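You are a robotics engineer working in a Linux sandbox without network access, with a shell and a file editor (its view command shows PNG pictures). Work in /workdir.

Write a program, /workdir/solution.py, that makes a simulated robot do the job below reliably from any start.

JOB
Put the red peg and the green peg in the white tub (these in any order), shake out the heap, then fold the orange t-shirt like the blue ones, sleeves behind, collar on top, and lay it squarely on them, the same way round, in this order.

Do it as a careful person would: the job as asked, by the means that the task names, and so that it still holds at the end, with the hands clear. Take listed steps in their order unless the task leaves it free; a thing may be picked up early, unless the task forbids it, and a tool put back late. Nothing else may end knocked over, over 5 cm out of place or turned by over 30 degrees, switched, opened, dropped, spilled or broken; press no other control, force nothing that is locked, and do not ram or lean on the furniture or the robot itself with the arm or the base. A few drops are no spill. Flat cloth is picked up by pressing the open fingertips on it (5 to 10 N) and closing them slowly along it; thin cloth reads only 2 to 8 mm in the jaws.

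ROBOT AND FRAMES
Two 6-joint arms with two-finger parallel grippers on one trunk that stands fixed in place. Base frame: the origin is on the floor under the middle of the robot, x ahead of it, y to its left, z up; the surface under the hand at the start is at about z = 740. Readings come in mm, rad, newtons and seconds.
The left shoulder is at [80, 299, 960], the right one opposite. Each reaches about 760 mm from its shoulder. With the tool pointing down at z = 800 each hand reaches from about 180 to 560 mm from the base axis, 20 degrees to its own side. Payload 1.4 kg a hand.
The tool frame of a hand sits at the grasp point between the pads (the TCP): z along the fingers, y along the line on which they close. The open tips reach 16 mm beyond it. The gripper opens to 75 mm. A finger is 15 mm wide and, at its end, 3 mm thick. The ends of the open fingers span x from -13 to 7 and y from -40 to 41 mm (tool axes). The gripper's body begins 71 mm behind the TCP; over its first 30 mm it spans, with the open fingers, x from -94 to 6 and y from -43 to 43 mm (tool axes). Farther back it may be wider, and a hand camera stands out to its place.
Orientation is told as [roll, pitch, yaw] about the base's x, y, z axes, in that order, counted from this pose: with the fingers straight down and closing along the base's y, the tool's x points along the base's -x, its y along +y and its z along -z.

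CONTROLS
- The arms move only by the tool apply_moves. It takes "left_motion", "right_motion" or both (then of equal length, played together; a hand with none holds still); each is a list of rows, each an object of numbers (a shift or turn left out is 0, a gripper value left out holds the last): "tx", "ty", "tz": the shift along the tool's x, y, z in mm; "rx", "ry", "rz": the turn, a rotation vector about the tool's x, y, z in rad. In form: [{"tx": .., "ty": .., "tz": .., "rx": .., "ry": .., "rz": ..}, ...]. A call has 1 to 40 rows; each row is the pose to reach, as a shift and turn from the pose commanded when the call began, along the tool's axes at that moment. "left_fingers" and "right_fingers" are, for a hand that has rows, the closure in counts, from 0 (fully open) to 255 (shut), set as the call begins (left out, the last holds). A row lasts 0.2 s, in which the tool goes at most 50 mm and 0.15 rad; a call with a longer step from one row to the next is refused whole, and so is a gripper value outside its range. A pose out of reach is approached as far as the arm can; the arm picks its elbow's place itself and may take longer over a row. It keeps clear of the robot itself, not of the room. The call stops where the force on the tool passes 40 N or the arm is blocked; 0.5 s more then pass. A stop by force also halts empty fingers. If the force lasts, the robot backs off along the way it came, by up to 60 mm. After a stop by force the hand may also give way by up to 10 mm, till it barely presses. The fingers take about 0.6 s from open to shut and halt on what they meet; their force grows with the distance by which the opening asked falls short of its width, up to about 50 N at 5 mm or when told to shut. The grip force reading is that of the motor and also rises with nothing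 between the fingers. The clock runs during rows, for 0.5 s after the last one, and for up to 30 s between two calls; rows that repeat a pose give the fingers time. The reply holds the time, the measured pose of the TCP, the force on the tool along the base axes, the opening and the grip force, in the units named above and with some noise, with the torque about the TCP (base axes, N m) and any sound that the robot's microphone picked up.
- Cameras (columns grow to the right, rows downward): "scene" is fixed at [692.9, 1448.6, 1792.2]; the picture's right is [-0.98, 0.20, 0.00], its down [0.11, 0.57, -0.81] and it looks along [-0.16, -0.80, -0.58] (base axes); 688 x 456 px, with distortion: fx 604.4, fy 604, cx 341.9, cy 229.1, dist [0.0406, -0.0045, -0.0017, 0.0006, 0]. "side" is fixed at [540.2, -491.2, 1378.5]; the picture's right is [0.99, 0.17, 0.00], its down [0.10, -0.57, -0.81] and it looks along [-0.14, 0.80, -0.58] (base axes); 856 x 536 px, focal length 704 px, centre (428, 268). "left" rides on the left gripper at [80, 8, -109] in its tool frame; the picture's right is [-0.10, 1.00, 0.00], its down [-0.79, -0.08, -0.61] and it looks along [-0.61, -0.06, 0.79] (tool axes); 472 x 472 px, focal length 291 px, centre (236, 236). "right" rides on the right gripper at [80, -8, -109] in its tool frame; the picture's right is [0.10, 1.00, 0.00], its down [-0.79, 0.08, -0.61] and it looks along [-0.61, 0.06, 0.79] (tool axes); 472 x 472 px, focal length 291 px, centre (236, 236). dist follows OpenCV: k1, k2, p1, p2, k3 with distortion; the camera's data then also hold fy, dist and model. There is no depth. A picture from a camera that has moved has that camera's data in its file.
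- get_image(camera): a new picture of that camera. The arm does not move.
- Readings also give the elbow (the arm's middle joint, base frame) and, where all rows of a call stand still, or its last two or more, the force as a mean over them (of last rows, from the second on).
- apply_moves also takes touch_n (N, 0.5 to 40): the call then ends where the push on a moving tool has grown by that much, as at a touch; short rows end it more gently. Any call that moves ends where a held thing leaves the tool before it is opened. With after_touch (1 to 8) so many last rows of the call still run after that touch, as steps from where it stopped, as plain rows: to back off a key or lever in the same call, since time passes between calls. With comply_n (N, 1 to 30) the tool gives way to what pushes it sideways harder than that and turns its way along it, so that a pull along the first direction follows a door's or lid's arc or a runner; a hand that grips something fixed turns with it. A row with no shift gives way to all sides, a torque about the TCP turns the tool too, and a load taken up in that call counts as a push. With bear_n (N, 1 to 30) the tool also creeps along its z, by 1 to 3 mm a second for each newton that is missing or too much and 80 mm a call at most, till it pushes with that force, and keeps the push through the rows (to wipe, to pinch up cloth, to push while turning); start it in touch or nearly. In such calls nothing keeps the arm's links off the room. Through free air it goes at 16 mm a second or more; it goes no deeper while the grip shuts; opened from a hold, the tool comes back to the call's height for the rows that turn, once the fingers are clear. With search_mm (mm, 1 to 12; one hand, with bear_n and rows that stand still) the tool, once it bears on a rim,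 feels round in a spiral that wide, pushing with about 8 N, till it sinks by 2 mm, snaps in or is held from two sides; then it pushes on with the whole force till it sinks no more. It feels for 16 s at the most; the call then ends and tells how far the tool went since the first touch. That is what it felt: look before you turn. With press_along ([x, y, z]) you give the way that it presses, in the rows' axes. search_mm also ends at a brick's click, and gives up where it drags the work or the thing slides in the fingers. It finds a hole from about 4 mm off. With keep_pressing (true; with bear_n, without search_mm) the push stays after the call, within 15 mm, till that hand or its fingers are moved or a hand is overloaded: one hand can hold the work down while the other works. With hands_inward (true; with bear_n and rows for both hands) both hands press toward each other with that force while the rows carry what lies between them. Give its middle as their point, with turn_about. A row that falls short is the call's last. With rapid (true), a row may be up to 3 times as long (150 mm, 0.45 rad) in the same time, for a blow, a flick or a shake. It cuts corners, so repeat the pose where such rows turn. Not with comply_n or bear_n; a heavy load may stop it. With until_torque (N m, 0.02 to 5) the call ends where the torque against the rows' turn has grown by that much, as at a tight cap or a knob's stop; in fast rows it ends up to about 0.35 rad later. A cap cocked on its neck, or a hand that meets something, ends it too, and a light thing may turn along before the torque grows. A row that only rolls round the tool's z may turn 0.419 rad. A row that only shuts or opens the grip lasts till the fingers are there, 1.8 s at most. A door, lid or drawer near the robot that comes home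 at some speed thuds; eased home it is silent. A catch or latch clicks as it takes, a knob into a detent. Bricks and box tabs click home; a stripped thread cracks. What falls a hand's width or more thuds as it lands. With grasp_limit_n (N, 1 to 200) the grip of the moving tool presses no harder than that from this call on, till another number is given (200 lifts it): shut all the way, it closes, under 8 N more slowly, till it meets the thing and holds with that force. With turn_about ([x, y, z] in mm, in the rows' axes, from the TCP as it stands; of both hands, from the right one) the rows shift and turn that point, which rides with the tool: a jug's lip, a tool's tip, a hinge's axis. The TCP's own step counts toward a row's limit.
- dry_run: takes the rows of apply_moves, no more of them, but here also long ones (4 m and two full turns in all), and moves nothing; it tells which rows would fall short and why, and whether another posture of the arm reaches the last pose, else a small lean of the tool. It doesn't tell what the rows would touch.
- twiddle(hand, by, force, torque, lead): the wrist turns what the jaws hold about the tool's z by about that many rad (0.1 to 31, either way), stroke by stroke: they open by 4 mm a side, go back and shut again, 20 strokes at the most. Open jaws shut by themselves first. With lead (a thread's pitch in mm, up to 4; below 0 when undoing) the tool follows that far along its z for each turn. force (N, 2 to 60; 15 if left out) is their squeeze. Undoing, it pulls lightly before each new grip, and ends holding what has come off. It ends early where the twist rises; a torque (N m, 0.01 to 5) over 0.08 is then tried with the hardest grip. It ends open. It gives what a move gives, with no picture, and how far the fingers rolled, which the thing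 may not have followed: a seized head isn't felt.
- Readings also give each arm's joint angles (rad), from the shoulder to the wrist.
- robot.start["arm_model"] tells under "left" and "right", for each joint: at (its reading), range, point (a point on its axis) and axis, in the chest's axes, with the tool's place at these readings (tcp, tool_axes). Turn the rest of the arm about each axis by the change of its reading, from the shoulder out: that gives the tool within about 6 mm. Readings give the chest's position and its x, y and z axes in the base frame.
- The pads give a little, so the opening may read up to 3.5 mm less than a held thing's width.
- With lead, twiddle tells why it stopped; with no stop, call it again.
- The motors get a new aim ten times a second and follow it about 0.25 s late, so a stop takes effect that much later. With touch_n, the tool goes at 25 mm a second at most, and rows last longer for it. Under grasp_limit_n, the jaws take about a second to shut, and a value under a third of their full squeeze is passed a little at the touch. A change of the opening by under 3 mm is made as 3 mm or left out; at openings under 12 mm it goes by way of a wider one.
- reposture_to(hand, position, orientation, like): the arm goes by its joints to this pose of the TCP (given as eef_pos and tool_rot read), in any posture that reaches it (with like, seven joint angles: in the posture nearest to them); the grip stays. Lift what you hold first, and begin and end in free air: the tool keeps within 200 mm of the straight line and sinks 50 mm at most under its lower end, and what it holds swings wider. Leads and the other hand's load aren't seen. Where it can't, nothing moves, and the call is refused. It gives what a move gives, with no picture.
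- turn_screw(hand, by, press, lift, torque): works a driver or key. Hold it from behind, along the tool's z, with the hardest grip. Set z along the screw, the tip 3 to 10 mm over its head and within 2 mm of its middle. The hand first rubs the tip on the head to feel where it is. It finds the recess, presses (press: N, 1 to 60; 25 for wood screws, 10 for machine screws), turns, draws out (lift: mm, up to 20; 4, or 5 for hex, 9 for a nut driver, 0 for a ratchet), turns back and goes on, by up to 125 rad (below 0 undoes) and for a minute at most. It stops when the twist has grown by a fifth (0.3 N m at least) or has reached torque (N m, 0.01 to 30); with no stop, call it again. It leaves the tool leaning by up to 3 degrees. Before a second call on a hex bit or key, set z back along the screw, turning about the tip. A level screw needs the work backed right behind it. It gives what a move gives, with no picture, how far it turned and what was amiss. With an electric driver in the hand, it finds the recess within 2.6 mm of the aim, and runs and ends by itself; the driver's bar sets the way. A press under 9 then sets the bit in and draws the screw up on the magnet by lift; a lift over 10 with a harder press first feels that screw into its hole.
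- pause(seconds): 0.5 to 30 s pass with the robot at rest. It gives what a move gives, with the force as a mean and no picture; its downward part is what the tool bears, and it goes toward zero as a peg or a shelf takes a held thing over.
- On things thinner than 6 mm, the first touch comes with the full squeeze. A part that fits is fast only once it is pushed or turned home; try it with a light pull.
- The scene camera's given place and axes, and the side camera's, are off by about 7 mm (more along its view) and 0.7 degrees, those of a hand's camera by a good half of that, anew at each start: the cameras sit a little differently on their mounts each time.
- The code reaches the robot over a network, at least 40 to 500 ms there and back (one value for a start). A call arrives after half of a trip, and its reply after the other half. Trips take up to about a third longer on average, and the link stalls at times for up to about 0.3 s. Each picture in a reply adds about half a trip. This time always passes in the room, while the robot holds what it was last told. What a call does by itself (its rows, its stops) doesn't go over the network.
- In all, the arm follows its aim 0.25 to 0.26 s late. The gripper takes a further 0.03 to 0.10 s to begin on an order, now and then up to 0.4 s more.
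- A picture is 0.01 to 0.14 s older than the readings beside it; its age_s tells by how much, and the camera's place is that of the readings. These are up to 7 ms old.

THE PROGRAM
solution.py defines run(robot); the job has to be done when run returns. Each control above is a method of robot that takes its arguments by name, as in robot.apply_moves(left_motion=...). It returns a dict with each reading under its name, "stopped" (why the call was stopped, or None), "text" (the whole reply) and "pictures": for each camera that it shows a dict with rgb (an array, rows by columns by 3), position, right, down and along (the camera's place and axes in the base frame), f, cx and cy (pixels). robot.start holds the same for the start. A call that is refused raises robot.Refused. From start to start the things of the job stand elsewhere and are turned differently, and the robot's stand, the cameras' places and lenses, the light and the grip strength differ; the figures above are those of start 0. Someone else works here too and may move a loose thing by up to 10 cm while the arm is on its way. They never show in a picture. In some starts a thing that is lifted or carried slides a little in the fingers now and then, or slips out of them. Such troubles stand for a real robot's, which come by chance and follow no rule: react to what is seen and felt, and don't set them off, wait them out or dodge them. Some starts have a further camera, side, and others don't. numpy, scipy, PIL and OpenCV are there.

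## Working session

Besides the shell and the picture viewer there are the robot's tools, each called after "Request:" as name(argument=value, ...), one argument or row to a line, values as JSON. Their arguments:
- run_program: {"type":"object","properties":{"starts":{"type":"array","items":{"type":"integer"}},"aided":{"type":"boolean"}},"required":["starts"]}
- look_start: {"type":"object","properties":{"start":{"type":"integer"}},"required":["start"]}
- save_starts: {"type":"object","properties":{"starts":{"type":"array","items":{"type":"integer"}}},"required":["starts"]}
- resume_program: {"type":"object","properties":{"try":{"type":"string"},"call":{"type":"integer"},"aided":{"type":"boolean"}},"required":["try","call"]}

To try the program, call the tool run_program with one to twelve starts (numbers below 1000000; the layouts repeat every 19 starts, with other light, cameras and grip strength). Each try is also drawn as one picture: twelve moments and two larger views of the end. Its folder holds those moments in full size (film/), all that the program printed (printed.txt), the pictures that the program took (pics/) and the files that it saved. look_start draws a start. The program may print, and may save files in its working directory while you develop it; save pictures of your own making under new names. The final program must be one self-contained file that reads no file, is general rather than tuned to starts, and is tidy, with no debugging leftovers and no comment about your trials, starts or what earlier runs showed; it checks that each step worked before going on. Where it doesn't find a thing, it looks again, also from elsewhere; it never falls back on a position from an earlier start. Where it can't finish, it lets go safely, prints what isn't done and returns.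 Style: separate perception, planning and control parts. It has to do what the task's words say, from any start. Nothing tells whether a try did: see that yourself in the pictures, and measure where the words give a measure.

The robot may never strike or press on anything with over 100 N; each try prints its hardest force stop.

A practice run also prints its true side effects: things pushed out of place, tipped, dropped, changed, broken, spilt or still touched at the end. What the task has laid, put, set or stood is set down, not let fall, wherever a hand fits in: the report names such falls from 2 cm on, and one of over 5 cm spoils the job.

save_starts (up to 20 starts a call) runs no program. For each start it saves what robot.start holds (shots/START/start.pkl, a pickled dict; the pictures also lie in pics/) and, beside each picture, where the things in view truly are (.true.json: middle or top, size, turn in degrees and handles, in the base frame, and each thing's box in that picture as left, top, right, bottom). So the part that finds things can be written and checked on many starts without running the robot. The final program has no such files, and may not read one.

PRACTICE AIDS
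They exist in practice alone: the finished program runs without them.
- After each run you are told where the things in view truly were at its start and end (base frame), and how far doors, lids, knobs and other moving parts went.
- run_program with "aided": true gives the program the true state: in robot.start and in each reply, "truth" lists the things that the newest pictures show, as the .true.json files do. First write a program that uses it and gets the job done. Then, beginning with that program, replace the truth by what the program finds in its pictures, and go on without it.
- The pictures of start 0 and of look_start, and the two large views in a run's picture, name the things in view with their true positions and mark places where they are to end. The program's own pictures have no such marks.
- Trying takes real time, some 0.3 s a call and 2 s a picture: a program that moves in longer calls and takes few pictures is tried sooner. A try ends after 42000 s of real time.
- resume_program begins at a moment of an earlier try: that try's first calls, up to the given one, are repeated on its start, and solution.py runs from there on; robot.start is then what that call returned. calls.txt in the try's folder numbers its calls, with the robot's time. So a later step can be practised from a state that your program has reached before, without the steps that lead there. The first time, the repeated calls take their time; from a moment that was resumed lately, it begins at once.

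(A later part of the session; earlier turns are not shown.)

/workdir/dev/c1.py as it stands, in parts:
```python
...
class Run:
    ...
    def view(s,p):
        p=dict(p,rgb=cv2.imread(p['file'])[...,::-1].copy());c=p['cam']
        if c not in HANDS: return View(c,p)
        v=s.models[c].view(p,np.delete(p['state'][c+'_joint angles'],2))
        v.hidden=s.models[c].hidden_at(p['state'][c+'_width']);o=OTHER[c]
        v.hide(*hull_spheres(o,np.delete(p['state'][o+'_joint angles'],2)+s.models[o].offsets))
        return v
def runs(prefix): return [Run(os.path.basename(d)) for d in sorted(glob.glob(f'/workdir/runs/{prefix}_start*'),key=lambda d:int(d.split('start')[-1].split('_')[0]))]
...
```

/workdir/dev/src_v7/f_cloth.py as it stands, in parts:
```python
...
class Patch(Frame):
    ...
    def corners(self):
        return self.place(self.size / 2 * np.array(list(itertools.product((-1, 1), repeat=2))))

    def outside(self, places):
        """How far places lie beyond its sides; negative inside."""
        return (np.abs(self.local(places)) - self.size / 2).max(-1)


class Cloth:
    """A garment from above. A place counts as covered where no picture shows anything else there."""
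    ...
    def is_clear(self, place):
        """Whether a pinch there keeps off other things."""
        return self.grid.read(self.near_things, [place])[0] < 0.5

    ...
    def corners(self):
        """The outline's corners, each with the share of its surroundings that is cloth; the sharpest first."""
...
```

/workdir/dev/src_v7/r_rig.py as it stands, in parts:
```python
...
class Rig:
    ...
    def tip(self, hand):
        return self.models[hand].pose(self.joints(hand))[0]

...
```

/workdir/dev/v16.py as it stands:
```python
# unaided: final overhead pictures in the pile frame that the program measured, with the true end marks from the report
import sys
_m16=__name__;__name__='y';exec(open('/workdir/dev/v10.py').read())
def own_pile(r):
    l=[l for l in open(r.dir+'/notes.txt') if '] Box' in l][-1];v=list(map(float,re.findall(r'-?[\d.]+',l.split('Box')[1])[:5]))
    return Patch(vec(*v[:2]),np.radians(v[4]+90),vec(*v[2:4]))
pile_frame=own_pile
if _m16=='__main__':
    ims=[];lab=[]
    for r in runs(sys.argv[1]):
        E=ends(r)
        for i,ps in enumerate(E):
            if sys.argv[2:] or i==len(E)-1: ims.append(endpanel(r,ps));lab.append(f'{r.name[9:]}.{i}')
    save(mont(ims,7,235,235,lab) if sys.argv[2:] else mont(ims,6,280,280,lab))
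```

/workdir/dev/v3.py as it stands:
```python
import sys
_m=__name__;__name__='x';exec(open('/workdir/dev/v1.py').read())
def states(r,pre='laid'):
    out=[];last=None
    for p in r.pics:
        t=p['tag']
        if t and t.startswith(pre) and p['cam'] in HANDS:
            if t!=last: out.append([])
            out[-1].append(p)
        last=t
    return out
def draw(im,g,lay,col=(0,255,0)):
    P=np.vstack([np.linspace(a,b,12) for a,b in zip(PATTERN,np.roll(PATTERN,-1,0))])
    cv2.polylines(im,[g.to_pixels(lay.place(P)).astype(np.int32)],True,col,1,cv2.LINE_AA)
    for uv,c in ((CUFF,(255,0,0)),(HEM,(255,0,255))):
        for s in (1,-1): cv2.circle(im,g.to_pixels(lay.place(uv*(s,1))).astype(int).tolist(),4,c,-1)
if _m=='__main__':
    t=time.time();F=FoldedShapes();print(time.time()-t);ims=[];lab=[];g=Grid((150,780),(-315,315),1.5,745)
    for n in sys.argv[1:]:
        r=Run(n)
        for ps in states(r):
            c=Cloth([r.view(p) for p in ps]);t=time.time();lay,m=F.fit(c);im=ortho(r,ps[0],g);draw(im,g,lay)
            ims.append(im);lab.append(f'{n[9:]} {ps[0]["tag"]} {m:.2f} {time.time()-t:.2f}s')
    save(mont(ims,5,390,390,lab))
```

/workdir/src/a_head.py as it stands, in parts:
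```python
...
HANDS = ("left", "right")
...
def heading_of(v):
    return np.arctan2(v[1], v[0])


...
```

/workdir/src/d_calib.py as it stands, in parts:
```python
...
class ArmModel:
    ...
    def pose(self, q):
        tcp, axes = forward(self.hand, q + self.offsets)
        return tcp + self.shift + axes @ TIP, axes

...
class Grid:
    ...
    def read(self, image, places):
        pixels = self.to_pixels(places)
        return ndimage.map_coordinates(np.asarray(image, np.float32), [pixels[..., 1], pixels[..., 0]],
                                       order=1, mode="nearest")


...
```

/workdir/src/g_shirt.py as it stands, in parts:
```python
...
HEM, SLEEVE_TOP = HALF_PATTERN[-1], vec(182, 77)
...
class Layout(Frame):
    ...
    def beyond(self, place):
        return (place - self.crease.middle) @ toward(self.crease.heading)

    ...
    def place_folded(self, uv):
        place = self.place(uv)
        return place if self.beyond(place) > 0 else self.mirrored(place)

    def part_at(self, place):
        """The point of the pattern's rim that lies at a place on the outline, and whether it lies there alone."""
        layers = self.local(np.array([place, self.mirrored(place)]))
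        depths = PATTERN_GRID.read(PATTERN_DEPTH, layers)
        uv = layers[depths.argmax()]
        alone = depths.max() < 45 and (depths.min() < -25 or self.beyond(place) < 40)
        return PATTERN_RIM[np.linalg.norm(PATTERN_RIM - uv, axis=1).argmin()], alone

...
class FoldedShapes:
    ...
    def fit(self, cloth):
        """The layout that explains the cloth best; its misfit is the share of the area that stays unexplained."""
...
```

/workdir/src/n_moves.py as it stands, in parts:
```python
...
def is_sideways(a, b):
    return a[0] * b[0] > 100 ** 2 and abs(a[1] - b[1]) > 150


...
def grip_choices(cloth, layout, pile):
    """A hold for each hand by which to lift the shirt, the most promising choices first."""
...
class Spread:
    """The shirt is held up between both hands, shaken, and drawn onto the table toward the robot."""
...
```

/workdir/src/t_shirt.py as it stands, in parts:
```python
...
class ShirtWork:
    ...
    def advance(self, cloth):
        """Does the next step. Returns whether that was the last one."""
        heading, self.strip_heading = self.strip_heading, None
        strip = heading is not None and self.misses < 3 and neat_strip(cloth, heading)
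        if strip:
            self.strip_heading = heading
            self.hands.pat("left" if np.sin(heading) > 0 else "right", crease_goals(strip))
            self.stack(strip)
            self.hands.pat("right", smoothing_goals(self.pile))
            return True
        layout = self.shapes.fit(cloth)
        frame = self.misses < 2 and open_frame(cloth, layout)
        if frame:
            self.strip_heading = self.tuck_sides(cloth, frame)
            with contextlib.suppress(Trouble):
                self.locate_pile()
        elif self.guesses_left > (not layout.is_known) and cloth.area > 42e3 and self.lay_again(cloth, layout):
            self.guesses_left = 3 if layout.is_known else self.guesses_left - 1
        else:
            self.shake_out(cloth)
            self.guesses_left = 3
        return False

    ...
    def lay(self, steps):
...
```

View /workdir/view/a.png

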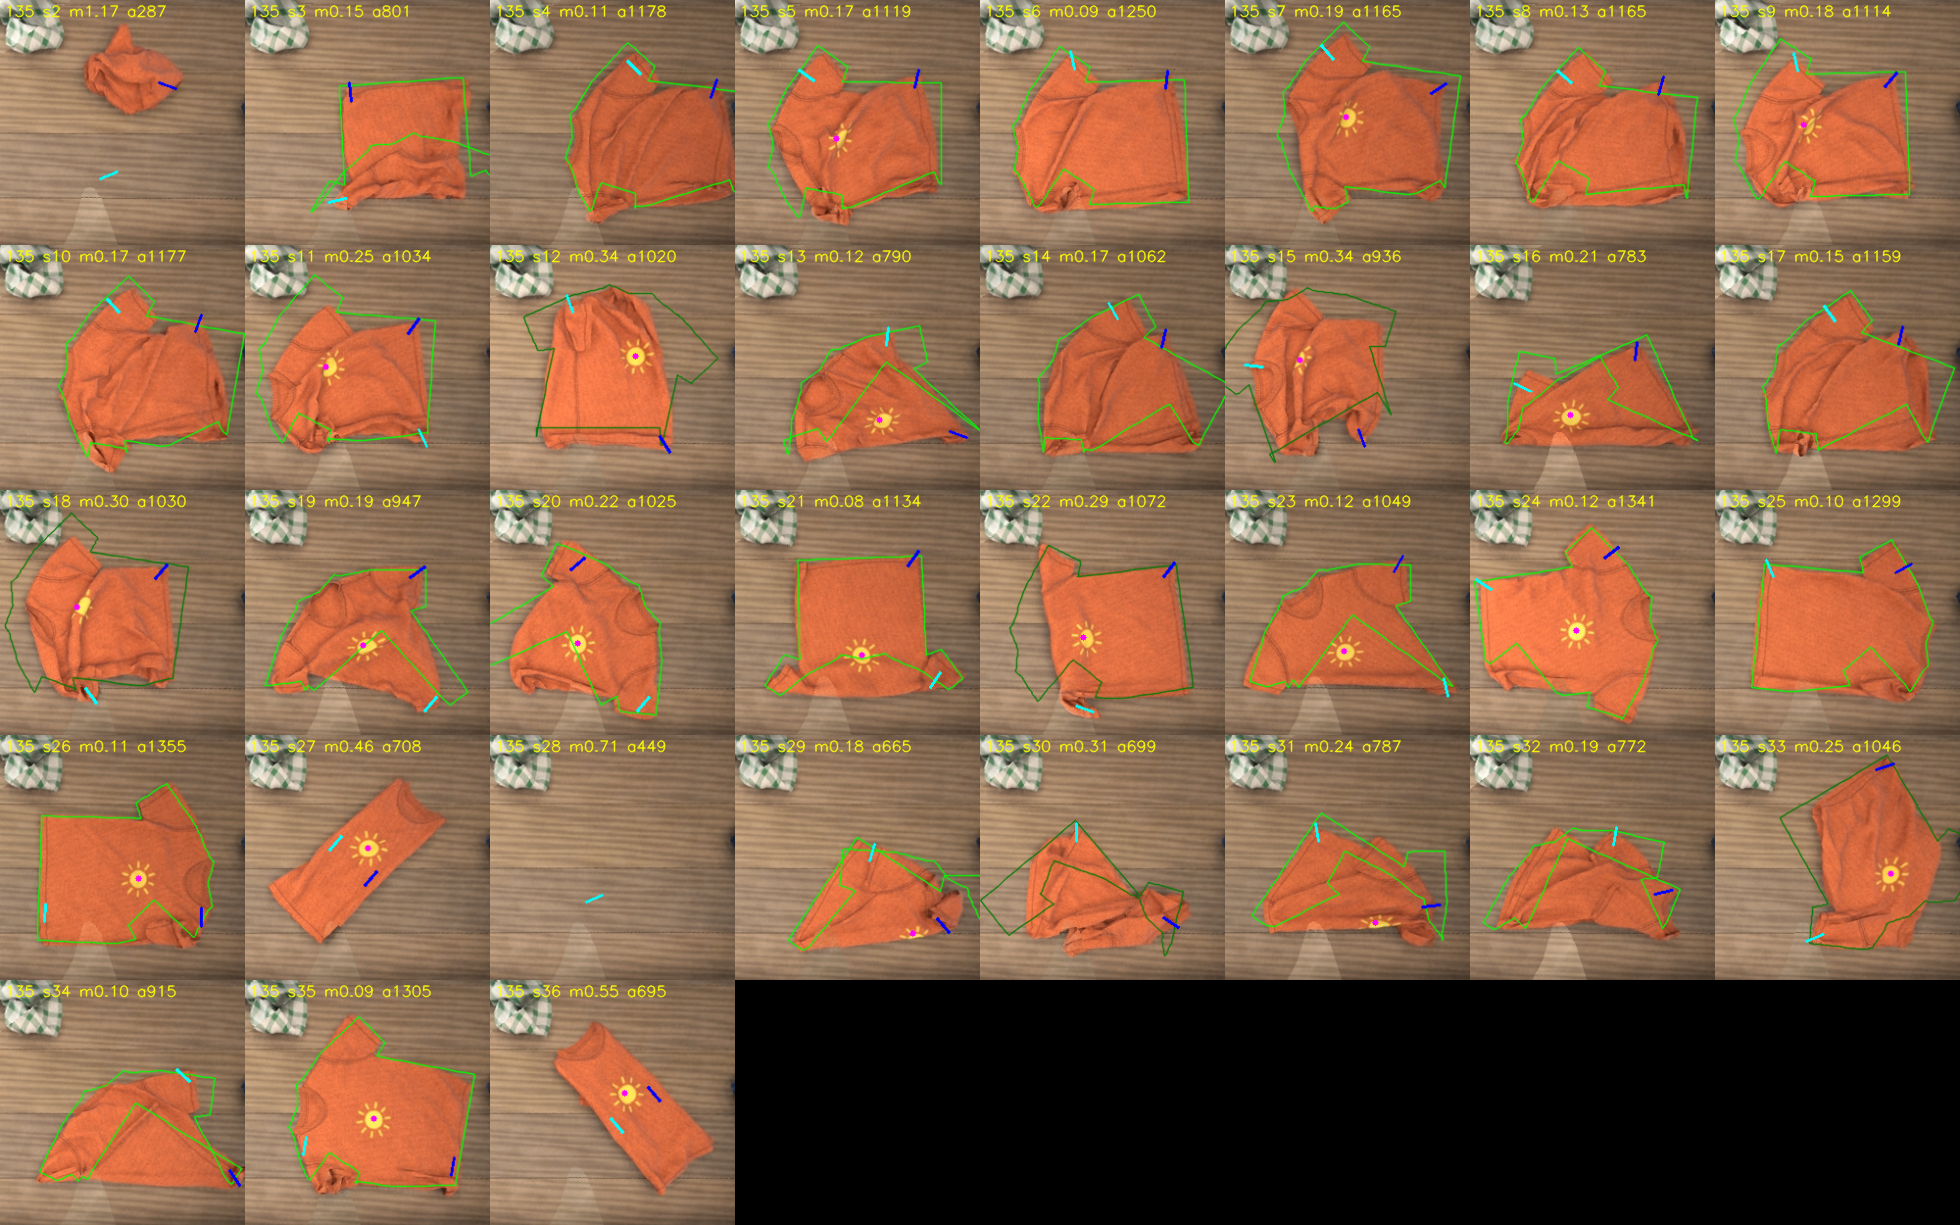

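```bash
cd /workdir && sed -n 1,50p dev/c1.py | cut -c1-260; cat > dev/t74.py <<'E'
import sys
__name__='y';exec(open('/workdir/dev/v16.py').read())
def load(r):
    out=[];f=open(r.dir+'/log2.pkl','rb')
    while True:
        try: out.append(pickle.load(f))
        except Exception: return out
def lays(r):
    L=load(r);tag=None;by={}
    for name,kw,res,*_ in L:
        if name=='keep' and kw['tag']=='tag': tag=res['obj']
        elif name=='apply_moves' and tag: by.setdefault(tag,[]).append((kw,res))
    N=open(r.dir+'/notes.txt').read()
    for k,a in re.findall(r'S(\d+) Cloth.*\n.*lay_again Cloth.*Lay\(\[.*\] (-?\d+)',N):
        calls=by['x'+k]
        if len(calls)<5 or 'right_motion' not in calls[3][0] or min(calls[3][1][h+'_width'] for h in HANDS)>30: continue
        yield int(k),int(a),calls
if sys.argv[0].endswith('t74.py'):
 for n in sys.argv[2:]:
    r=Run(sys.argv[1]+'_start'+n);N=open(r.dir+'/notes.txt').read()
    for k,a,calls in lays(r):
        ps=[p for p in r.pics if p['tag']=='s%d'%k];c=Cloth([r.view(p) for p in ps]);ch=grip_choices(c,F.fit(c),own_pile(r))[0];sp=Spread(ch,0)
        o=[]
        for kw,res in calls[1:4]:
            P={h:r.models[h].pose(np.delete(res[h+'_joint angles'],2)) for h in HANDS}
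            d=P['left'][0]-P['right'][0]
            o.append('%3.0f dx%4.0f dz%4.0f j%5.0f%5.0f'%(np.linalg.norm(d),d[0],d[2],*[np.degrees(heading_of(P[h][1][:,1])) for h in HANDS]))
        print(n,'%2d %4d'%(k,a),'sp%3.0f'%sp.span,' | '.join(o),'->',re.findall(r'S%d Cloth\((\d+)'%(k+1),N),[None if g.part is None else g.part.astype(int).tolist() for g in ch.values()])
E
python3 dev/t74.py 041 135 145
```

```text
import glob,pickle,json,sys,os,time
for f in sorted(glob.glob('/workdir/src/*.py')): exec(compile(open(f).read(),f,'exec'))
sys.path.insert(0,'/workdir/dev');from mont import mont
np.set_printoptions(precision=2,suppress=True,linewidth=200,legacy='1.25')
class Run:
    def __init__(s,name):
        s.name=name;s.dir=f'/workdir/runs/{name}';s.log=[];s.kept={};s.pics=[];s.calls=[]
        f=open(s.dir+'/log2.pkl','rb')
        while True:
            try: s.log.append(pickle.load(f))
            except Exception: break
        files={c:sorted(glob.glob(f'{s.dir}/pics/*_{c}.png') or glob.glob(f'/workdir/keep/{name}/*_{c}.png')) for c in ('left','right','scene','side')}
        s.models={h:ArmModel(h) for h in HANDS};state=None;tag=None
        for name,kw,r,t,cpu in s.log:
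            if name=='keep':
                s.kept.setdefault(kw['tag'],[]).append(r['obj']); tag=r['obj'] if kw['tag']=='tag' else tag
                if kw['tag']=='models':
                    for h in HANDS: s.models[h].__dict__.update(r['obj'][h])
                continue
            s.calls.append((name,kw,r,t,cpu))
            if 'left_eef_pos' in r: state=r
            for c,p in r.get('pictures',{}).items():
                s.pics.append(dict(p,cam=c,file=files[c].pop(0) if files[c] else None,state=state,truth=r.get('truth'),call=len(s.calls)-1,tag=tag))
    def view(s,p):
        p=dict(p,rgb=cv2.imread(p['file'])[...,::-1].copy());c=p['cam']
        if c not in HANDS: return View(c,p)
        v=s.models[c].view(p,np.delete(p['state'][c+'_joint angles'],2))
        v.hidden=s.models[c].hidden_at(p['state'][c+'_width']);o=OTHER[c]
        v.hide(*hull_spheres(o,np.delete(p['state'][o+'_joint angles'],2)+s.models[o].offsets))
        return v
def runs(prefix): return [Run(os.path.basename(d)) for d in sorted(glob.glob(f'/workdir/runs/{prefix}_start*'),key=lambda d:int(d.split('start')[-1].split('_')[0]))]
def save(im,name='a'): cv2.imwrite(f'/workdir/view/{name}.png',im)
135  3  -86 sp239 264 dx-262 dz   5 j  103    5 | 274 dx   6 dz  69 j   25  -12 | 280 dx -65 dz   4 j   37   -4 -> ['1178'] [[-216, 160], [-132, 424]]
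135  4  173 sp173 206 dx  58 dz   3 j   45  -17 | 210 dx   1 dz  69 j   26  -13 | 216 dx -67 dz   3 j   36   -3 -> ['1119'] [[-224, 150], [-154, 348]]
135  5  180 sp267 267 dx   4 dz  -1 j   54  -11 | 299 dx   4 dz  39 j   26  -12 | 302 dx -38 dz   1 j    2   -4 -> ['1249'] [[-184, 78], [-152, 370]]
135  6 -178 sp209 236 dx  52 dz   1 j -168   -7 | 251 dx   1 dz  72 j -166  -12 | 254 dx -66 dz   3 j  148   -5 -> ['1165'] [[-220, 154], [-152, 388]]
135  7  172 sp289 286 dx  93 dz   1 j   42  125 | 322 dx   9 dz  27 j   26  167 | 324 dx -26 dz  -0 j    2  177 -> ['1164'] [[-176, 72], [-152, 386]]
135  8  173 sp235 237 dx  22 dz   2 j   49  -15 | 263 dx   1 dz  39 j   25  -13 | 268 dx -36 dz   0 j    2    9 -> ['1114'] [[-184, 78], [-154, 338]]
135  9 -178 sp203 237 dx  46 dz   2 j -166  142 | 243 dx   8 dz  70 j -166  168 | 245 dx -62 dz   2 j  148  176 -> ['1176'] [[-210, 168], [-152, 396]]
135 10  170 sp211 213 dx  47 dz   1 j   42  -18 | 238 dx   1 dz  36 j   26  -13 | 241 dx -34 dz   1 j    2    9 -> ['1033'] [[-184, 78], [-154, 314]]
135 11  176 sp245 261 dx-260 dz   2 j   26  144 | 276 dx  -5 dz  -6 j   13   -1 | 273 dx  -1 dz  -2 j    2    9 -> ['1019'] [[130, 424], [-152, 380]]
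135 12   78 sp455 409 dx 337 dz  -6 j -163   32 | 464 dx   3 dz   2 j -168  -11 | 450 dx   0 dz   0 j -179   -1 -> ['789'] [None, None]
135 13  137 sp281 292 dx 235 dz  -4 j  175   70 | 309 dx   5 dz  35 j -167  167 | 308 dx -33 dz   0 j  171  177 -> ['1062'] [[-182, 76], [-152, 382]]
135 14  152 sp127 143 dx  73 dz   3 j   31  -12 | 158 dx   7 dz  31 j   25   -1 | 164 dx -35 dz  -1 j    2    9 -> ['935'] [[-182, 76], [-156, 228]]
135 15  108 sp455 313 dx 169 dz  -1 j   86   20 | 462 dx   7 dz  -2 j -169  -12 | 449 dx   3 dz   2 j -179   -1 -> ['783'] [None, None]
135 16 -156 sp295 291 dx -88 dz   2 j   66   -4 | 325 dx   6 dz  29 j   26  -13 | 329 dx -29 dz  -2 j    2   -3 -> ['1158'] [[-176, 72], [-152, 392]]
135 17  160 sp169 185 dx  58 dz   1 j   38  -13 | 198 dx   2 dz  38 j   26   -1 | 204 dx -36 dz   1 j    2    9 -> ['1030'] [[-184, 78], [-154, 272]]
135 18  172 sp455 342 dx-294 dz   8 j   37  139 | 467 dx  -1 dz  -3 j   12  -11 | 451 dx   5 dz  -2 j    1   -1 -> ['947'] [None, None]
135 19  126 sp283 315 dx-314 dz   7 j  141  126 | 311 dx   3 dz -63 j -168  -13 | 309 dx  61 dz  -2 j -177   67 -> ['1024'] [[-74, 424], [-236, 116]]
135 20   30 sp384 374 dx-340 dz   3 j  139  131 | 393 dx   3 dz   4 j   12   -0 | 387 dx   2 dz  -2 j    1   -1 -> ['1134'] [[-238, 118], [184, 78]]
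135 21  -88 sp315 291 dx-287 dz   6 j  147  145 | 299 dx  -2 dz  44 j -170  -10 | 278 dx -43 dz   1 j  155    2 -> ['1072'] [[190, 84], [138, 424]]
135 22 -172 sp455 388 dx-327 dz  14 j   70  143 | 471 dx   4 dz  -1 j   12  -12 | 466 dx   2 dz  -1 j    1   -2 -> ['1049'] [None, None]
135 23  126 sp283 311 dx-289 dz   5 j   13  153 | 312 dx  -6 dz -61 j   13  -12 | 306 dx  61 dz  -1 j    2   66 -> ['1340'] [[-152, 416], [-226, 108]]
135 24    8 sp311 318 dx -79 dz  -1 j   57  128 | 341 dx -11 dz -27 j   13  155 | 339 dx  33 dz   1 j    3  177 -> ['1299'] [[152, 412], [180, 76]]
135 25   -6 sp315 323 dx  -1 dz   0 j -157  118 | 343 dx  -1 dz -31 j -167  154 | 338 dx  35 dz   4 j -177  167 -> ['1354'] [[152, 418], [184, 78]]
135 29  -34 sp315 244 dx 177 dz  -3 j  164   39 | 311 dx   1 dz  29 j -169  -11 | 293 dx -24 dz  -3 j  179    1 -> ['699'] [[152, 378], [124, 38]]
135 30  -49 sp455 317 dx 218 dz  -4 j  179   58 | 429 dx  -0 dz   1 j -170  169 | 400 dx  -4 dz   5 j  177 -177 -> ['787'] [None, None]
135 31  -34 sp357 329 dx 176 dz  -6 j -172   96 | 389 dx   4 dz -21 j -167  167 | 393 dx  26 dz   1 j -176  177 -> ['771'] [[114, 424], [132, 42]]
135 32  113 sp349 178 dx 132 dz  -2 j  170  104 | 256 dx  -5 dz  13 j -173  173 | 211 dx -13 dz   4 j  172 -171 -> ['1046'] [[-148, 50], [-126, 424]]
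135 33  -60 sp455 444 dx-412 dz   7 j  113  110 | 473 dx  -1 dz  -3 j   12  168 | 464 dx   2 dz   1 j    2  178 -> ['915'] [None, None]
135 34  118 sp303 277 dx 248 dz  -6 j   46   36 | 310 dx   3 dz  31 j   23  168 | 290 dx -29 dz  -0 j   -0  179 -> ['1304'] [[-180, 74], [-152, 402]]
145  2 -156 sp323 329 dx -89 dz   2 j   80   -7 | 349 dx   1 dz  53 j   25  -13 | 342 dx -44 dz  -1 j    1   -3 -> ['1363'] [[-182, 76], [-140, 424]]
145  6   41 sp321 288 dx-223 dz   7 j  121   -3 | 335 dx   2 dz -60 j   23  -24 | 321 dx  55 dz  -1 j    1   10 -> ['1093'] [[128, 424], [182, 78]]
145  7   72 sp321 298 dx 291 dz  -4 j   23   50 | 340 dx   3 dz  42 j -168  157 | 330 dx -30 dz   2 j  170  178 -> ['1320'] [[184, 78], [152, 424]]
145  9  137 sp455 390 dx 360 dz   5 j   61   12 | 416 dx   8 dz   1 j   11  -20 | 390 dx   7 dz  -2 j   -3    5 -> ['759'] [None, None]
145 10 -160 sp321 334 dx 133 dz  -7 j  162   62 | 352 dx   3 dz  63 j -167  -12 | 354 dx -64 dz  -0 j  171   -3 -> ['856'] [[184, 78], [120, 424]]
145 11  136 sp327 271 dx 200 dz   4 j   11  108 | 352 dx   8 dz  57 j   25  156 | 344 dx -58 dz   0 j   12  178 -> ['952'] [[-176, 72], [-122, 424]]
145 12  178 sp455 356 dx 264 dz  -1 j   16   55 | 457 dx   5 dz  -4 j   12  157 | 439 dx   3 dz  -1 j   -0  180 -> ['838'] [None, None]
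145 13  131 sp315 316 dx 259 dz   3 j   45   73 | 340 dx   4 dz  33 j   13  155 | 336 dx -40 dz  -2 j    1  177 -> ['1092'] [[-186, 78], [-152, 418]]
145 14  154 sp177 165 dx  91 dz  12 j   47  -18 | 208 dx   0 dz  41 j   26  -13 | 213 dx -38 dz  -1 j    2   -4 -> ['1057'] [[-184, 78], [-154, 280]]
145 15  173 sp249 247 dx  45 dz   9 j -170  141 | 285 dx   8 dz  32 j -167  167 | 291 dx -34 dz  -1 j  171  177 -> ['1073'] [[-182, 76], [-154, 350]]
145 16  170 sp455 354 dx 289 dz   4 j   49   55 | 444 dx   2 dz  -2 j   11  157 | 420 dx   2 dz  -0 j   -1 -178 -> ['888'] [None, None]
145 17  130 sp297 310 dx 270 dz   2 j   52  106 | 326 dx   8 dz  29 j   26  167 | 326 dx -29 dz   1 j    1  177 -> ['1156'] [[-178, 72], [-152, 394]]
145 18  165 sp247 241 dx  84 dz  10 j   40  133 | 283 dx   4 dz  36 j   25  167 | 288 dx -35 dz  -2 j    2  177 -> ['1208'] [[-184, 78], [-154, 350]]
145 19  176 sp277 277 dx  47 dz   5 j   46  -17 | 305 dx   6 dz  39 j   14  -13 | 312 dx -41 dz   0 j    2   -3 -> ['1228'] [[-184, 78], [-152, 380]]
145 20  178 sp267 263 dx  21 dz   3 j   47  -21 | 294 dx   4 dz  36 j   14  -13 | 299 dx -38 dz  -0 j    2   -3 -> ['1217'] [[-184, 78], [-152, 370]]
145 21 -180 sp211 361 dx-109 dz   3 j   80  -16 | 380 dx   1 dz  -1 j   25  -13 | 381 dx  -3 dz  -1 j    2   -4 -> ['1012'] [[-230, 140], [-152, 376]]
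145 22 -170 sp455 416 dx-256 dz   8 j  139  -16 | 453 dx  -0 dz  -1 j -169  -23 | 436 dx   3 dz   3 j  179    0 -> ['816'] [None, None]
145 23  -84 sp321 165 dx 139 dz   5 j   26  -22 | 238 dx   2 dz -34 j    7  -16 | 198 dx  39 dz   1 j   -8   30 -> ['942'] [[104, 424], [184, 78]]
145 24   83 sp455 349 dx 338 dz   1 j   69   42 | 425 dx  -3 dz  -6 j -171  159 | 401 dx  -2 dz   2 j  177 -177 -> ['788'] [None, None]
145 25 -164 sp321 286 dx 158 dz  -7 j  174   55 | 332 dx   4 dz  59 j -168  156 | 319 dx -56 dz   2 j  169  180 -> ['725'] [[182, 78], [88, 424]]
145 26  126 sp455 337 dx 172 dz  -6 j -175   96 | 428 dx  -2 dz  -1 j -170  158 | 404 dx  -5 dz   3 j  177 -176 -> ['914'] [None, None]
145 27 -170 sp303 315 dx  -3 dz   1 j   48  -15 | 331 dx   5 dz  43 j   13  -12 | 333 dx -38 dz  -2 j    2   -3 -> ['1246'] [[-186, 78], [-152, 406]]
145 28  172 sp219 223 dx  48 dz   5 j   45   -6 | 254 dx   8 dz  39 j   26  -13 | 258 dx -37 dz  -1 j    2   -3 -> ['1155'] [[-184, 78], [-154, 322]]
145 29 -174 sp291 277 dx  -3 dz   4 j   54  -11 | 320 dx   2 dz  40 j   26  -13 | 325 dx -40 dz   0 j    2   -3 -> ['1194'] [[-184, 78], [-152, 394]]
145 30 -180 sp181 189 dx-141 dz   4 j   83  127 | 180 dx  -6 dz -78 j   13  154 | 169 dx  62 dz   1 j    3 -170 -> ['1014'] [[-214, 164], [-152, 370]]
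145 31  -78 sp455 400 dx 398 dz   2 j   56   43 | 453 dx  -1 dz   2 j -170  157 | 439 dx  -2 dz   2 j  179 -180 -> ['786'] [None, None]
145 32   54 sp309 232 dx-168 dz   3 j   78   10 | 322 dx  -1 dz -40 j   12  -12 | 306 dx  37 dz   0 j    1   -1 -> ['1197'] [[152, 416], [188, 82]]
145 33    4 sp321 327 dx -78 dz   1 j   45  122 | 348 dx  -4 dz -61 j   13  155 | 334 dx  50 dz  -0 j    2  178 -> ['1277'] [[136, 424], [184, 78]]
145 34    0 sp309 314 dx -31 dz   3 j -164  121 | 338 dx  -6 dz -33 j -167  154 | 334 dx  33 dz   2 j -177  178 -> ['1388'] [[152, 412], [182, 78]]
145 35    0 sp309 325 dx -28 dz  13 j -168  124 | 339 dx  -2 dz -34 j -167  155 | 334 dx  33 dz   1 j -178  178 -> ['1402'] [[152, 412], [184, 78]]
```

```bash
cd /workdir && COLS=9 python3 dev/v4.py 041 136 138 && python3 - <<'E'
import cv2
im=cv2.imread('/workdir/view/a.png');cv2.imwrite('/workdir/view/a.png',cv2.resize(im,None,fx=0.85,fy=0.85,interpolation=cv2.INTER_AREA))
E
```

```text
(no output)
```

View /workdir/view/a.png

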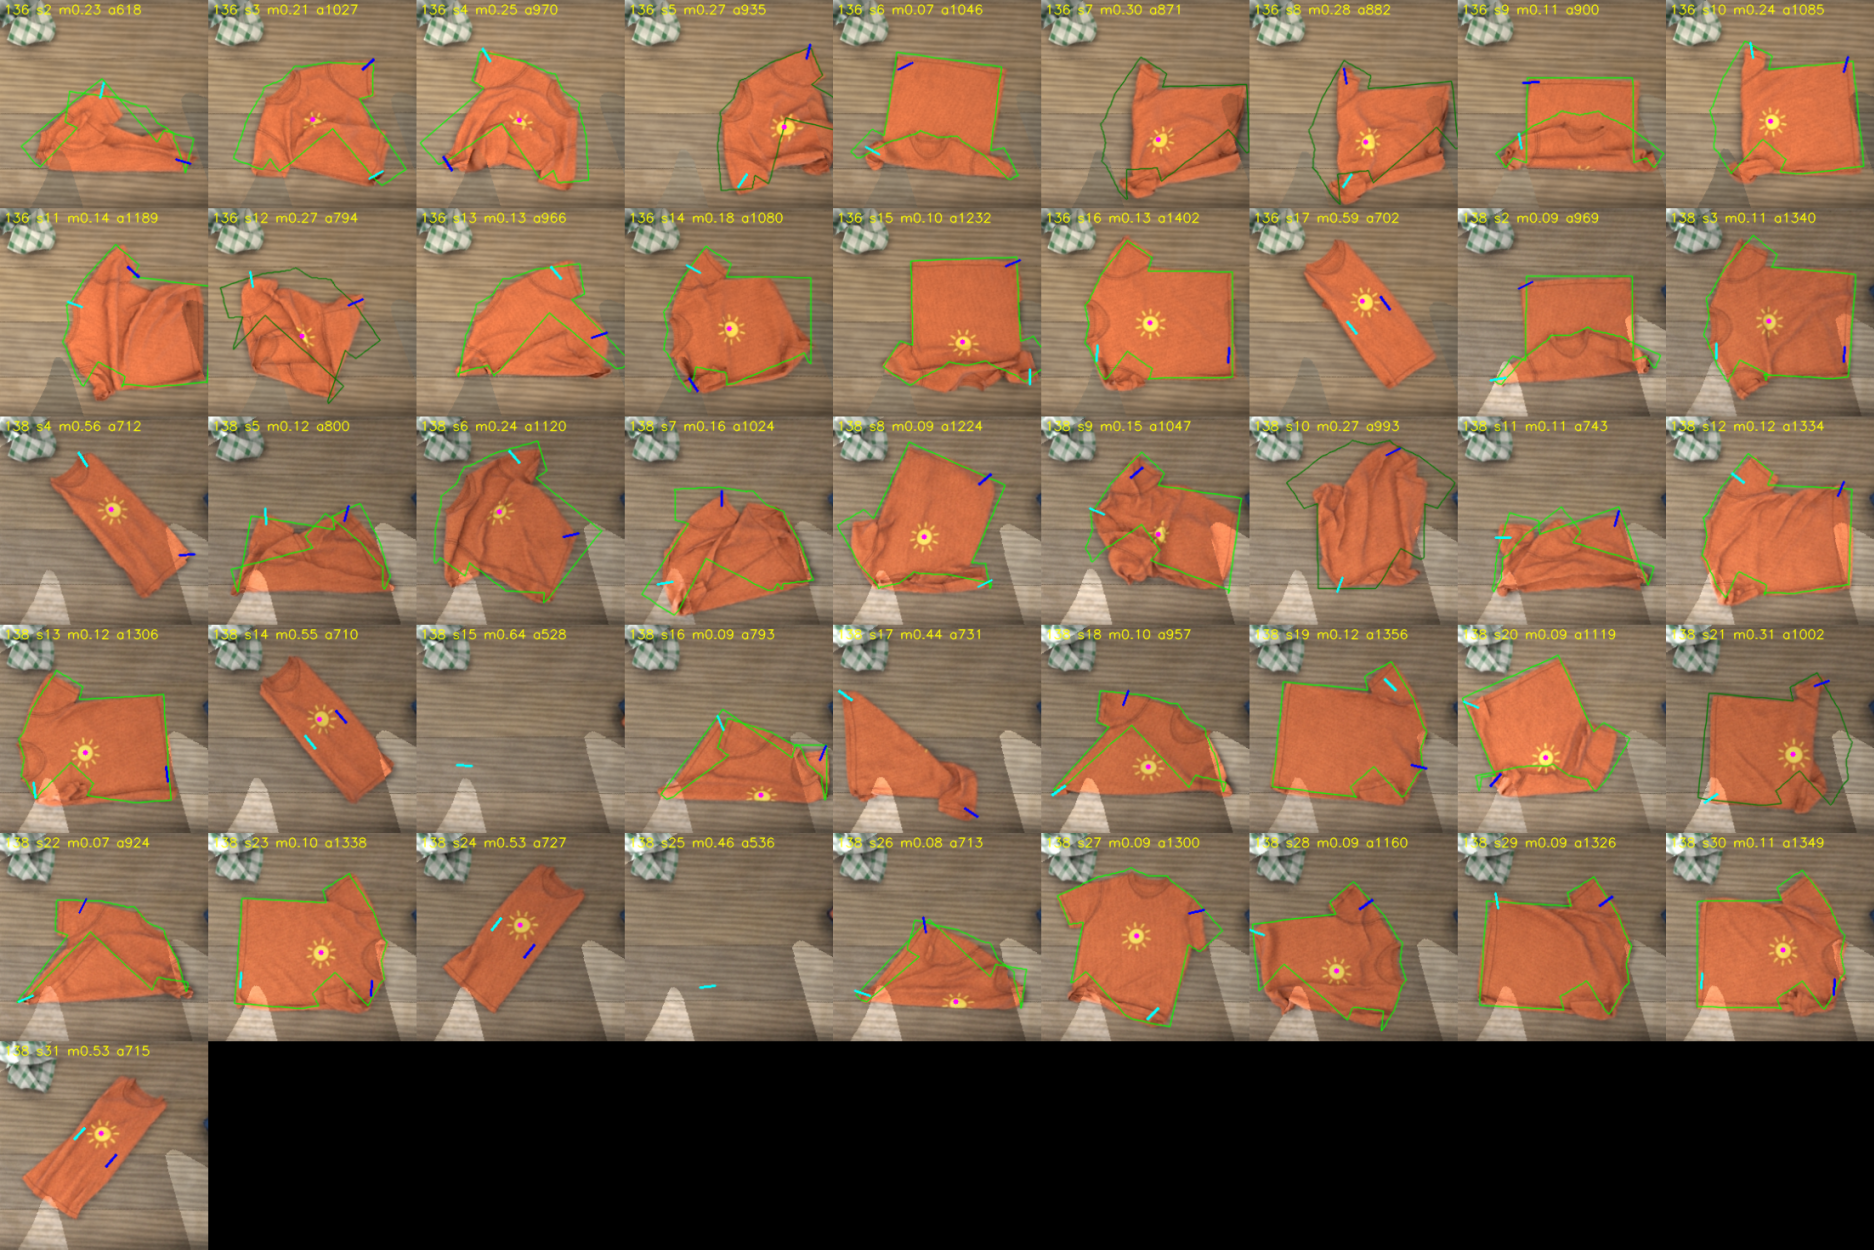

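```bash
cd /workdir && cat > dev/t75.py <<'E'
import sys
exec(open('/workdir/dev/t74.py').read())
rows=[]
for pre in sys.argv[1:]:
  for r in runs(pre):
    N=open(r.dir+'/notes.txt').read()
    for k,a,calls in lays(r):
        ps=[p for p in r.pics if p['tag']=='s%d'%k]
        if not ps or ps[0]['file'] is None: continue
        c=Cloth([r.view(p) for p in ps]);lay=F.fit(c);CH=grip_choices(c,lay,own_pile(r))
        pin={h:p[:2] for h,p,j,n in r.kept['pinch'] if n==k}
        if len(pin)<2 or not CH: continue
        i=int(np.argmin([sum(np.linalg.norm(ch[h].tip.middle-pin[h]) for h in HANDS) for ch in CH]));ch=CH[i];sp=Spread(ch,0)
        S=[]
        for kw,res in calls[2:4]:
            P={h:r.models[h].pose(np.delete(res[h+'_joint angles'],2))[0] for h in HANDS};S.append(np.linalg.norm(P['left']-P['right']))
        nx=re.findall(r'S%d Cloth\((\d+).*\n.*\] (\w+)'%(k+1),N)
        later=re.findall(r'\] (tuck_sides|lay_again|shake_out)',N[N.index('] S%d Cloth'%k):])
        togo=later.index('tuck_sides') if 'tuck_sides' in later else -1
        if nx: rows.append(dict(run=r.name,k=k,rank=i,known=lay.is_known,misfit=lay.misfit,parts=[g.part for g in ch.values()],best=[g.part for g in CH[0].values()],aim=np.hypot(sp.span,max(sp.leads.values())),S=S,area=int(nx[0][0]),nxt=nx[0][1],togo=togo,a0=c.area/100,beyond=[lay.beyond(g.tip.middle) for g in ch.values()]))
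pickle.dump(rows,open('/tmp/lays.pkl','wb'))
E
timeout 570 python3 dev/t75.py 036 040 041; cat > dev/t76.py <<'E'
exec(open('/workdir/dev/c1.py').read())
R=pickle.load(open('/tmp/lays.pkl','rb'));print(len(R))
def st(name,X):
    if X: print('%-26s n%3d over%4.0f area%5.0f big%.2f tuck%.2f togo%.1f'%(name,len(X),np.mean([x['S'][0]-x['aim'] for x in X]),np.mean([x['area'] for x in X]),np.mean([x['area']>1280 for x in X]),np.mean([x['nxt']=='tuck_sides' for x in X]),np.mean([x['togo'] for x in X if x['togo']>0])))
K=[x for x in R if x['known']];SW=[x for x in K if is_sideways(*x['parts'])]
st('unknown',[x for x in R if not x['known']]);st('known not sideways',[x for x in K if not is_sideways(*x['parts'])])
for lo,hi in ((0,250),(250,290),(290,305),(305,318),(318,330),(330,500)): st('side aim %d-%d'%(lo,hi),[x for x in SW if lo<=x['aim']<hi])
for lo,hi in ((-200,-20),(-20,5),(5,15),(15,22),(22,27),(27,32),(32,200)): st('aim>305 over %d..%d'%(lo,hi),[x for x in SW if x['aim']>305 and lo<=x['S'][0]-x['aim']<hi])
for x in K:
    if not is_sideways(*x['parts']) or x['rank']>0 and x['aim']<280: print(x['run'][:3],x['run'][9:],x['k'],'rank',x['rank'],np.int_(x['parts']).tolist(),np.int_(x['best']).tolist() if x['rank'] else '','a%d->%d'%(x['a0'],x['area']),x['togo'])
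E
python3 dev/t76.py
```

```text
479
unknown                    n 74 over  -8 area  869 big0.03 tuck0.00 togo5.9
known not sideways         n 22 over  26 area 1103 big0.14 tuck0.00 togo4.7
side aim 0-250             n 52 over  29 area 1065 big0.10 tuck0.02 togo7.9
side aim 250-290           n 75 over  25 area 1206 big0.40 tuck0.17 togo4.8
side aim 290-305           n 45 over  21 area 1196 big0.47 tuck0.22 togo4.3
side aim 305-318           n 50 over  23 area 1298 big0.78 tuck0.24 togo2.4
side aim 318-330           n133 over  19 area 1260 big0.63 tuck0.29 togo2.7
side aim 330-500           n 28 over  16 area  928 big0.00 tuck0.04 togo4.3
aim>305 over -200..-20     n  3 over -87 area 1037 big0.00 tuck0.00 togo7.0
aim>305 over -20..5        n 10 over  -6 area 1040 big0.00 tuck0.00 togo4.1
aim>305 over 5..15         n 26 over  10 area 1157 big0.27 tuck0.15 togo3.2
aim>305 over 15..22        n 47 over  19 area 1249 big0.62 tuck0.26 togo3.0
aim>305 over 22..27        n 79 over  24 area 1266 big0.71 tuck0.33 togo2.7
aim>305 over 27..32        n 38 over  29 area 1243 big0.71 tuck0.21 togo2.2
aim>305 over 32..200       n  8 over  34 area 1112 big0.50 tuck0.25 togo2.2
036 76 12 rank 8 [[-182, 76], [186, 80]] [[-182, 76], [208, 96]] a1256->1175 8
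036 76 16 rank 2 [[182, 78], [-42, 2]] [[186, 192], [58, 4]] a1314->986 4
036 78 21 rank 0 [[-152, 378], [138, 424]]  a681->1178 4
036 80 14 rank 0 [[-42, 2], [-214, 164]]  a629->997 6
036 83 11 rank 1 [[-152, 412], [144, 424]] [[-152, 412], [-162, 60]] a674->1214 4
036 83 13 rank 1 [[-182, 76], [178, 74]] [[52, 0], [200, 182]] a1340->1366 2
036 83 18 rank 0 [[-152, 410], [152, 418]]  a703->1247 4
036 94 16 rank 1 [[154, 242], [174, 72]] [[216, 158], [48, 2]] a964->757 5
040 81 19 rank 0 [[-192, 84], [176, 72]]  a1182->1373 4
040 82 12 rank 0 [[-152, 412], [136, 424]]  a680->1260 2
040 84 11 rank 2 [[152, 406], [-216, 160]] [[152, 406], [184, 78]] a683->523 2
040 85 22 rank 14 [[46, 424], [178, 74]] [[46, 424], [240, 120]] a1053->929 2
040 93 21 rank 1 [[154, 240], [140, 424]] [[-226, 146], [-130, 424]] a728->761 4
040 102 4 rank 1 [[-132, 40], [226, 144]] [[152, 390], [226, 144]] a1140->1254 2
040 102 22 rank 0 [[-212, 98], [46, 2]]  a685->1021 -1
040 125 19 rank 2 [[180, 76], [-176, 72]] [[152, 368], [180, 76]] a712->620 4
041 133 7 rank 1 [[-152, 408], [152, 400]] [[152, 400], [158, 60]] a634->1266 2
041 134 12 rank 1 [[-134, 424], [134, 424]] [[134, 424], [110, 32]] a998->1339 2
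041 134 38 rank 2 [[152, 394], [200, 182]] [[152, 394], [236, 132]] a1259->1245 3
041 135 11 rank 0 [[130, 424], [-152, 380]]  a1033->1019 15
041 135 20 rank 0 [[-238, 118], [184, 78]]  a1024->1134 6
041 136 14 rank 0 [[-182, 76], [174, 72]]  a1079->1232 2
041 138 9 rank 2 [[-60, 6], [-182, 76]] [[-60, 6], [-186, 192]] a1047->993 4
041 138 19 rank 2 [[184, 78], [-52, 0]] [[240, 124], [-52, 0]] a1356->1118 4
041 145 21 rank 3 [[-40, 4], [-152, 376]] [[-230, 140], [-152, 376]] a1217->1012 15
041 145 30 rank 1 [[-48, 2], [-214, 164]] [[-214, 164], [-152, 370]] a1194->1014 6
```

```bash
cd /workdir && cat > dev/t77.py <<'E'
exec(open('/workdir/dev/t76.py').read().split("st('unknown'")[0])
for x in SW:
    o=np.argsort([p[1] for p in x['parts']]);x['up'],x['lo']=[np.abs(x['parts'][i]) for i in o];x['b']=[x['beyond'][i] for i in o]
for nm,f in (('shoulder',lambda p:p[1]<62),('sleevetop',lambda p:62<=p[1]<95),('cuff top',lambda p:95<=p[1]<140),('cuff low',lambda p:p[1]>=140)):
    for n2,g in (('hem in',lambda p:p[1]>420 and p[0]<130),('corner',lambda p:p[1]>405 and p[0]>=130),('375-405',lambda p:375<p[1]<=405),('<375',lambda p:p[1]<=375)):
        st(nm+' '+n2,[x for x in SW if f(x['up']) and g(x['lo'])])
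print()
for x in SW:
    if x['lo'][1]<375 and x['S'][0]-x['aim']<22: print(x['run'],x['k'],np.int_(x['parts']).tolist(),round(x['aim']),np.round(x['S']),np.round(x['b']),x['area'])
for lo,hi in ((0,.12),(.12,.16),(.16,.2),(.2,.25)): st('misfit %.2f'%lo,[x for x in SW if lo<=x['misfit']<hi and 300<x['aim']<330])
for lo,hi in ((.25,.3),(.3,.35),(.35,.45),(.45,2)): st('misfit %.2f'%lo,[x for x in R if lo<=x['misfit']<hi])
E
python3 dev/t77.py; cat > dev/t78.py <<'E'
exec(open('/workdir/dev/t74.py').read())
for nm,k in (('041_start138',19),('041_start138',9),('041_start136',11),('041_start145',21),('041_start145',30),('036_start76',16),('036_start83',13),('041_start134',38),('041_start135',11)):
    r=Run(nm);ps=[p for p in r.pics if p['tag']=='s%d'%k];c=Cloth([r.view(p) for p in ps]);lay=F.fit(c);pile=own_pile(r)
    print(nm,k,[round(np.linalg.norm(c.outline-lay.place_folded(SLEEVE_TOP*(s,1)),axis=1).min()) for s in (1,-1)],[(t.middle.astype(int).tolist(),lay.part_at(t.middle)[0].astype(int).tolist(),'' if c.is_clear(t.middle) else 'NOTCLEAR','' if pile.outside(t.middle)>25 else 'PILE') for t,s in c.corners()[:8] if t.middle[0]>430])
E
python3 dev/t78.py | sed "s/, '', ''//g"
```

```text
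479
shoulder hem in            n  5 over  -9 area  916 big0.00 tuck0.00 togo3.8
shoulder corner            n 17 over  22 area  889 big0.00 tuck0.06 togo3.7
shoulder 375-405           n  6 over  20 area 1011 big0.00 tuck0.00 togo4.0
shoulder <375              n  6 over  22 area  983 big0.00 tuck0.00 togo8.2
sleevetop hem in           n 36 over  17 area 1206 big0.39 tuck0.17 togo4.3
sleevetop corner           n150 over  21 area 1285 big0.73 tuck0.31 togo2.3
sleevetop 375-405          n 45 over  26 area 1246 big0.58 tuck0.33 togo3.9
sleevetop <375             n 29 over  27 area 1143 big0.28 tuck0.17 togo8.3
cuff top hem in            n 10 over  17 area 1046 big0.20 tuck0.10 togo7.2
cuff top corner            n 34 over  22 area 1204 big0.38 tuck0.06 togo3.5
cuff top 375-405           n  3 over  25 area 1244 big0.67 tuck0.00 togo2.7
cuff top <375              n  2 over  23 area 1092 big0.00 tuck0.00 togo4.5
cuff low hem in            n  3 over  17 area  982 big0.00 tuck0.00 togo5.7
cuff low corner            n 21 over  27 area 1122 big0.14 tuck0.00 togo5.6
cuff low 375-405           n  9 over  37 area 1174 big0.11 tuck0.00 togo8.3
cuff low <375              n  7 over  29 area  952 big0.00 tuck0.00 togo8.3

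036_start76 9 [[-184, 78], [-154, 330]] 229 [244. 226.] [243.  10.] 609
036_start76 14 [[-154, 308], [-68, 12]] 277 [293. 289.] [87.  7.] 1036
036_start80 17 [[224, 108], [152, 364]] 238 [258. 259.] [407. 231.] 1220
040_start93 3 [[-76, 16], [-152, 366]] 330 [351. 347.] [218. 296.] 941
040_start93 11 [[-210, 168], [-154, 362]] 178 [199. 213.] [361. 276.] 200
041_start136 13 [[-186, 78], [-154, 314]] 213 [221. 201.] [315. 110.] 1079
041_start137 3 [[152, 366], [184, 78]] 265 [286. 294.] [359. 276.] 1329
041_start138 7 [[152, 370], [128, 40]] 306 [315. 306.] [309. 101.] 1223
misfit 0.00                n137 over  22 area 1282 big0.72 tuck0.34 togo2.1
misfit 0.12                n 38 over  17 area 1293 big0.66 tuck0.21 togo3.1
misfit 0.16                n 17 over   9 area 1163 big0.41 tuck0.00 togo4.0
misfit 0.20                n  9 over  23 area 1025 big0.00 tuck0.00 togo10.5
misfit 0.25                n 22 over  -5 area  884 big0.00 tuck0.00 togo5.9
misfit 0.30                n 14 over  -3 area  865 big0.00 tuck0.00 togo6.4
misfit 0.35                n 17 over -10 area  898 big0.12 tuck0.00 togo5.2
misfit 0.45                n 21 over -13 area  834 big0.00 tuck0.00 togo6.0
041_start138 19 [7, 46] [([662, -96], [240, 124]), ([604, 200], [152, 414], 'NOTCLEAR', ''), ([460, -202], [50, 0]), ([600, -32], [168, 186])]
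041_start138 9 [44, 1] [([658, 30], [-232, 114]), ([482, -252], [-98, 424], 'NOTCLEAR', 'PILE'), ([602, -38], [-186, 192]), ([502, 160], [-60, 6])]
041_start136 11 [17, 7] [([664, -40], [-236, 134]), ([556, -258], [-152, 368], 'NOTCLEAR', ''), ([588, -86], [-172, 188]), ([496, 106], [-64, 8])]
041_start145 21 [38, 18] [([592, -184], [-152, 376]), ([590, -28], [-156, 220]), ([652, 54], [-230, 140]), ([474, 182], [-40, 4])]
041_start145 30 [37, 27] [([580, -184], [-152, 370]), ([644, 16], [-214, 164]), ([472, 168], [-48, 2])]
036_start76 16 [2, 29] [([610, -14], [186, 192]), ([656, -88], [240, 124]), ([466, -194], [58, 4])]
036_start83 13 [14, 6] [([544, -272], [-152, 414], 'NOTCLEAR', 'PILE'), ([684, 10], [-238, 118]), ([620, -58], [-194, 190]), ([516, 144], [-58, 4])]
041_start134 38 [20, 8] [([688, -6], [236, 132]), ([562, 228], [152, 394]), ([522, -144], [68, 12]), ([630, 16], [200, 182])]
041_start135 11 [11, 62] [([580, -110], [-152, 380]), ([624, 106], [-164, 184]), ([452, 254], [4, 12])]
```

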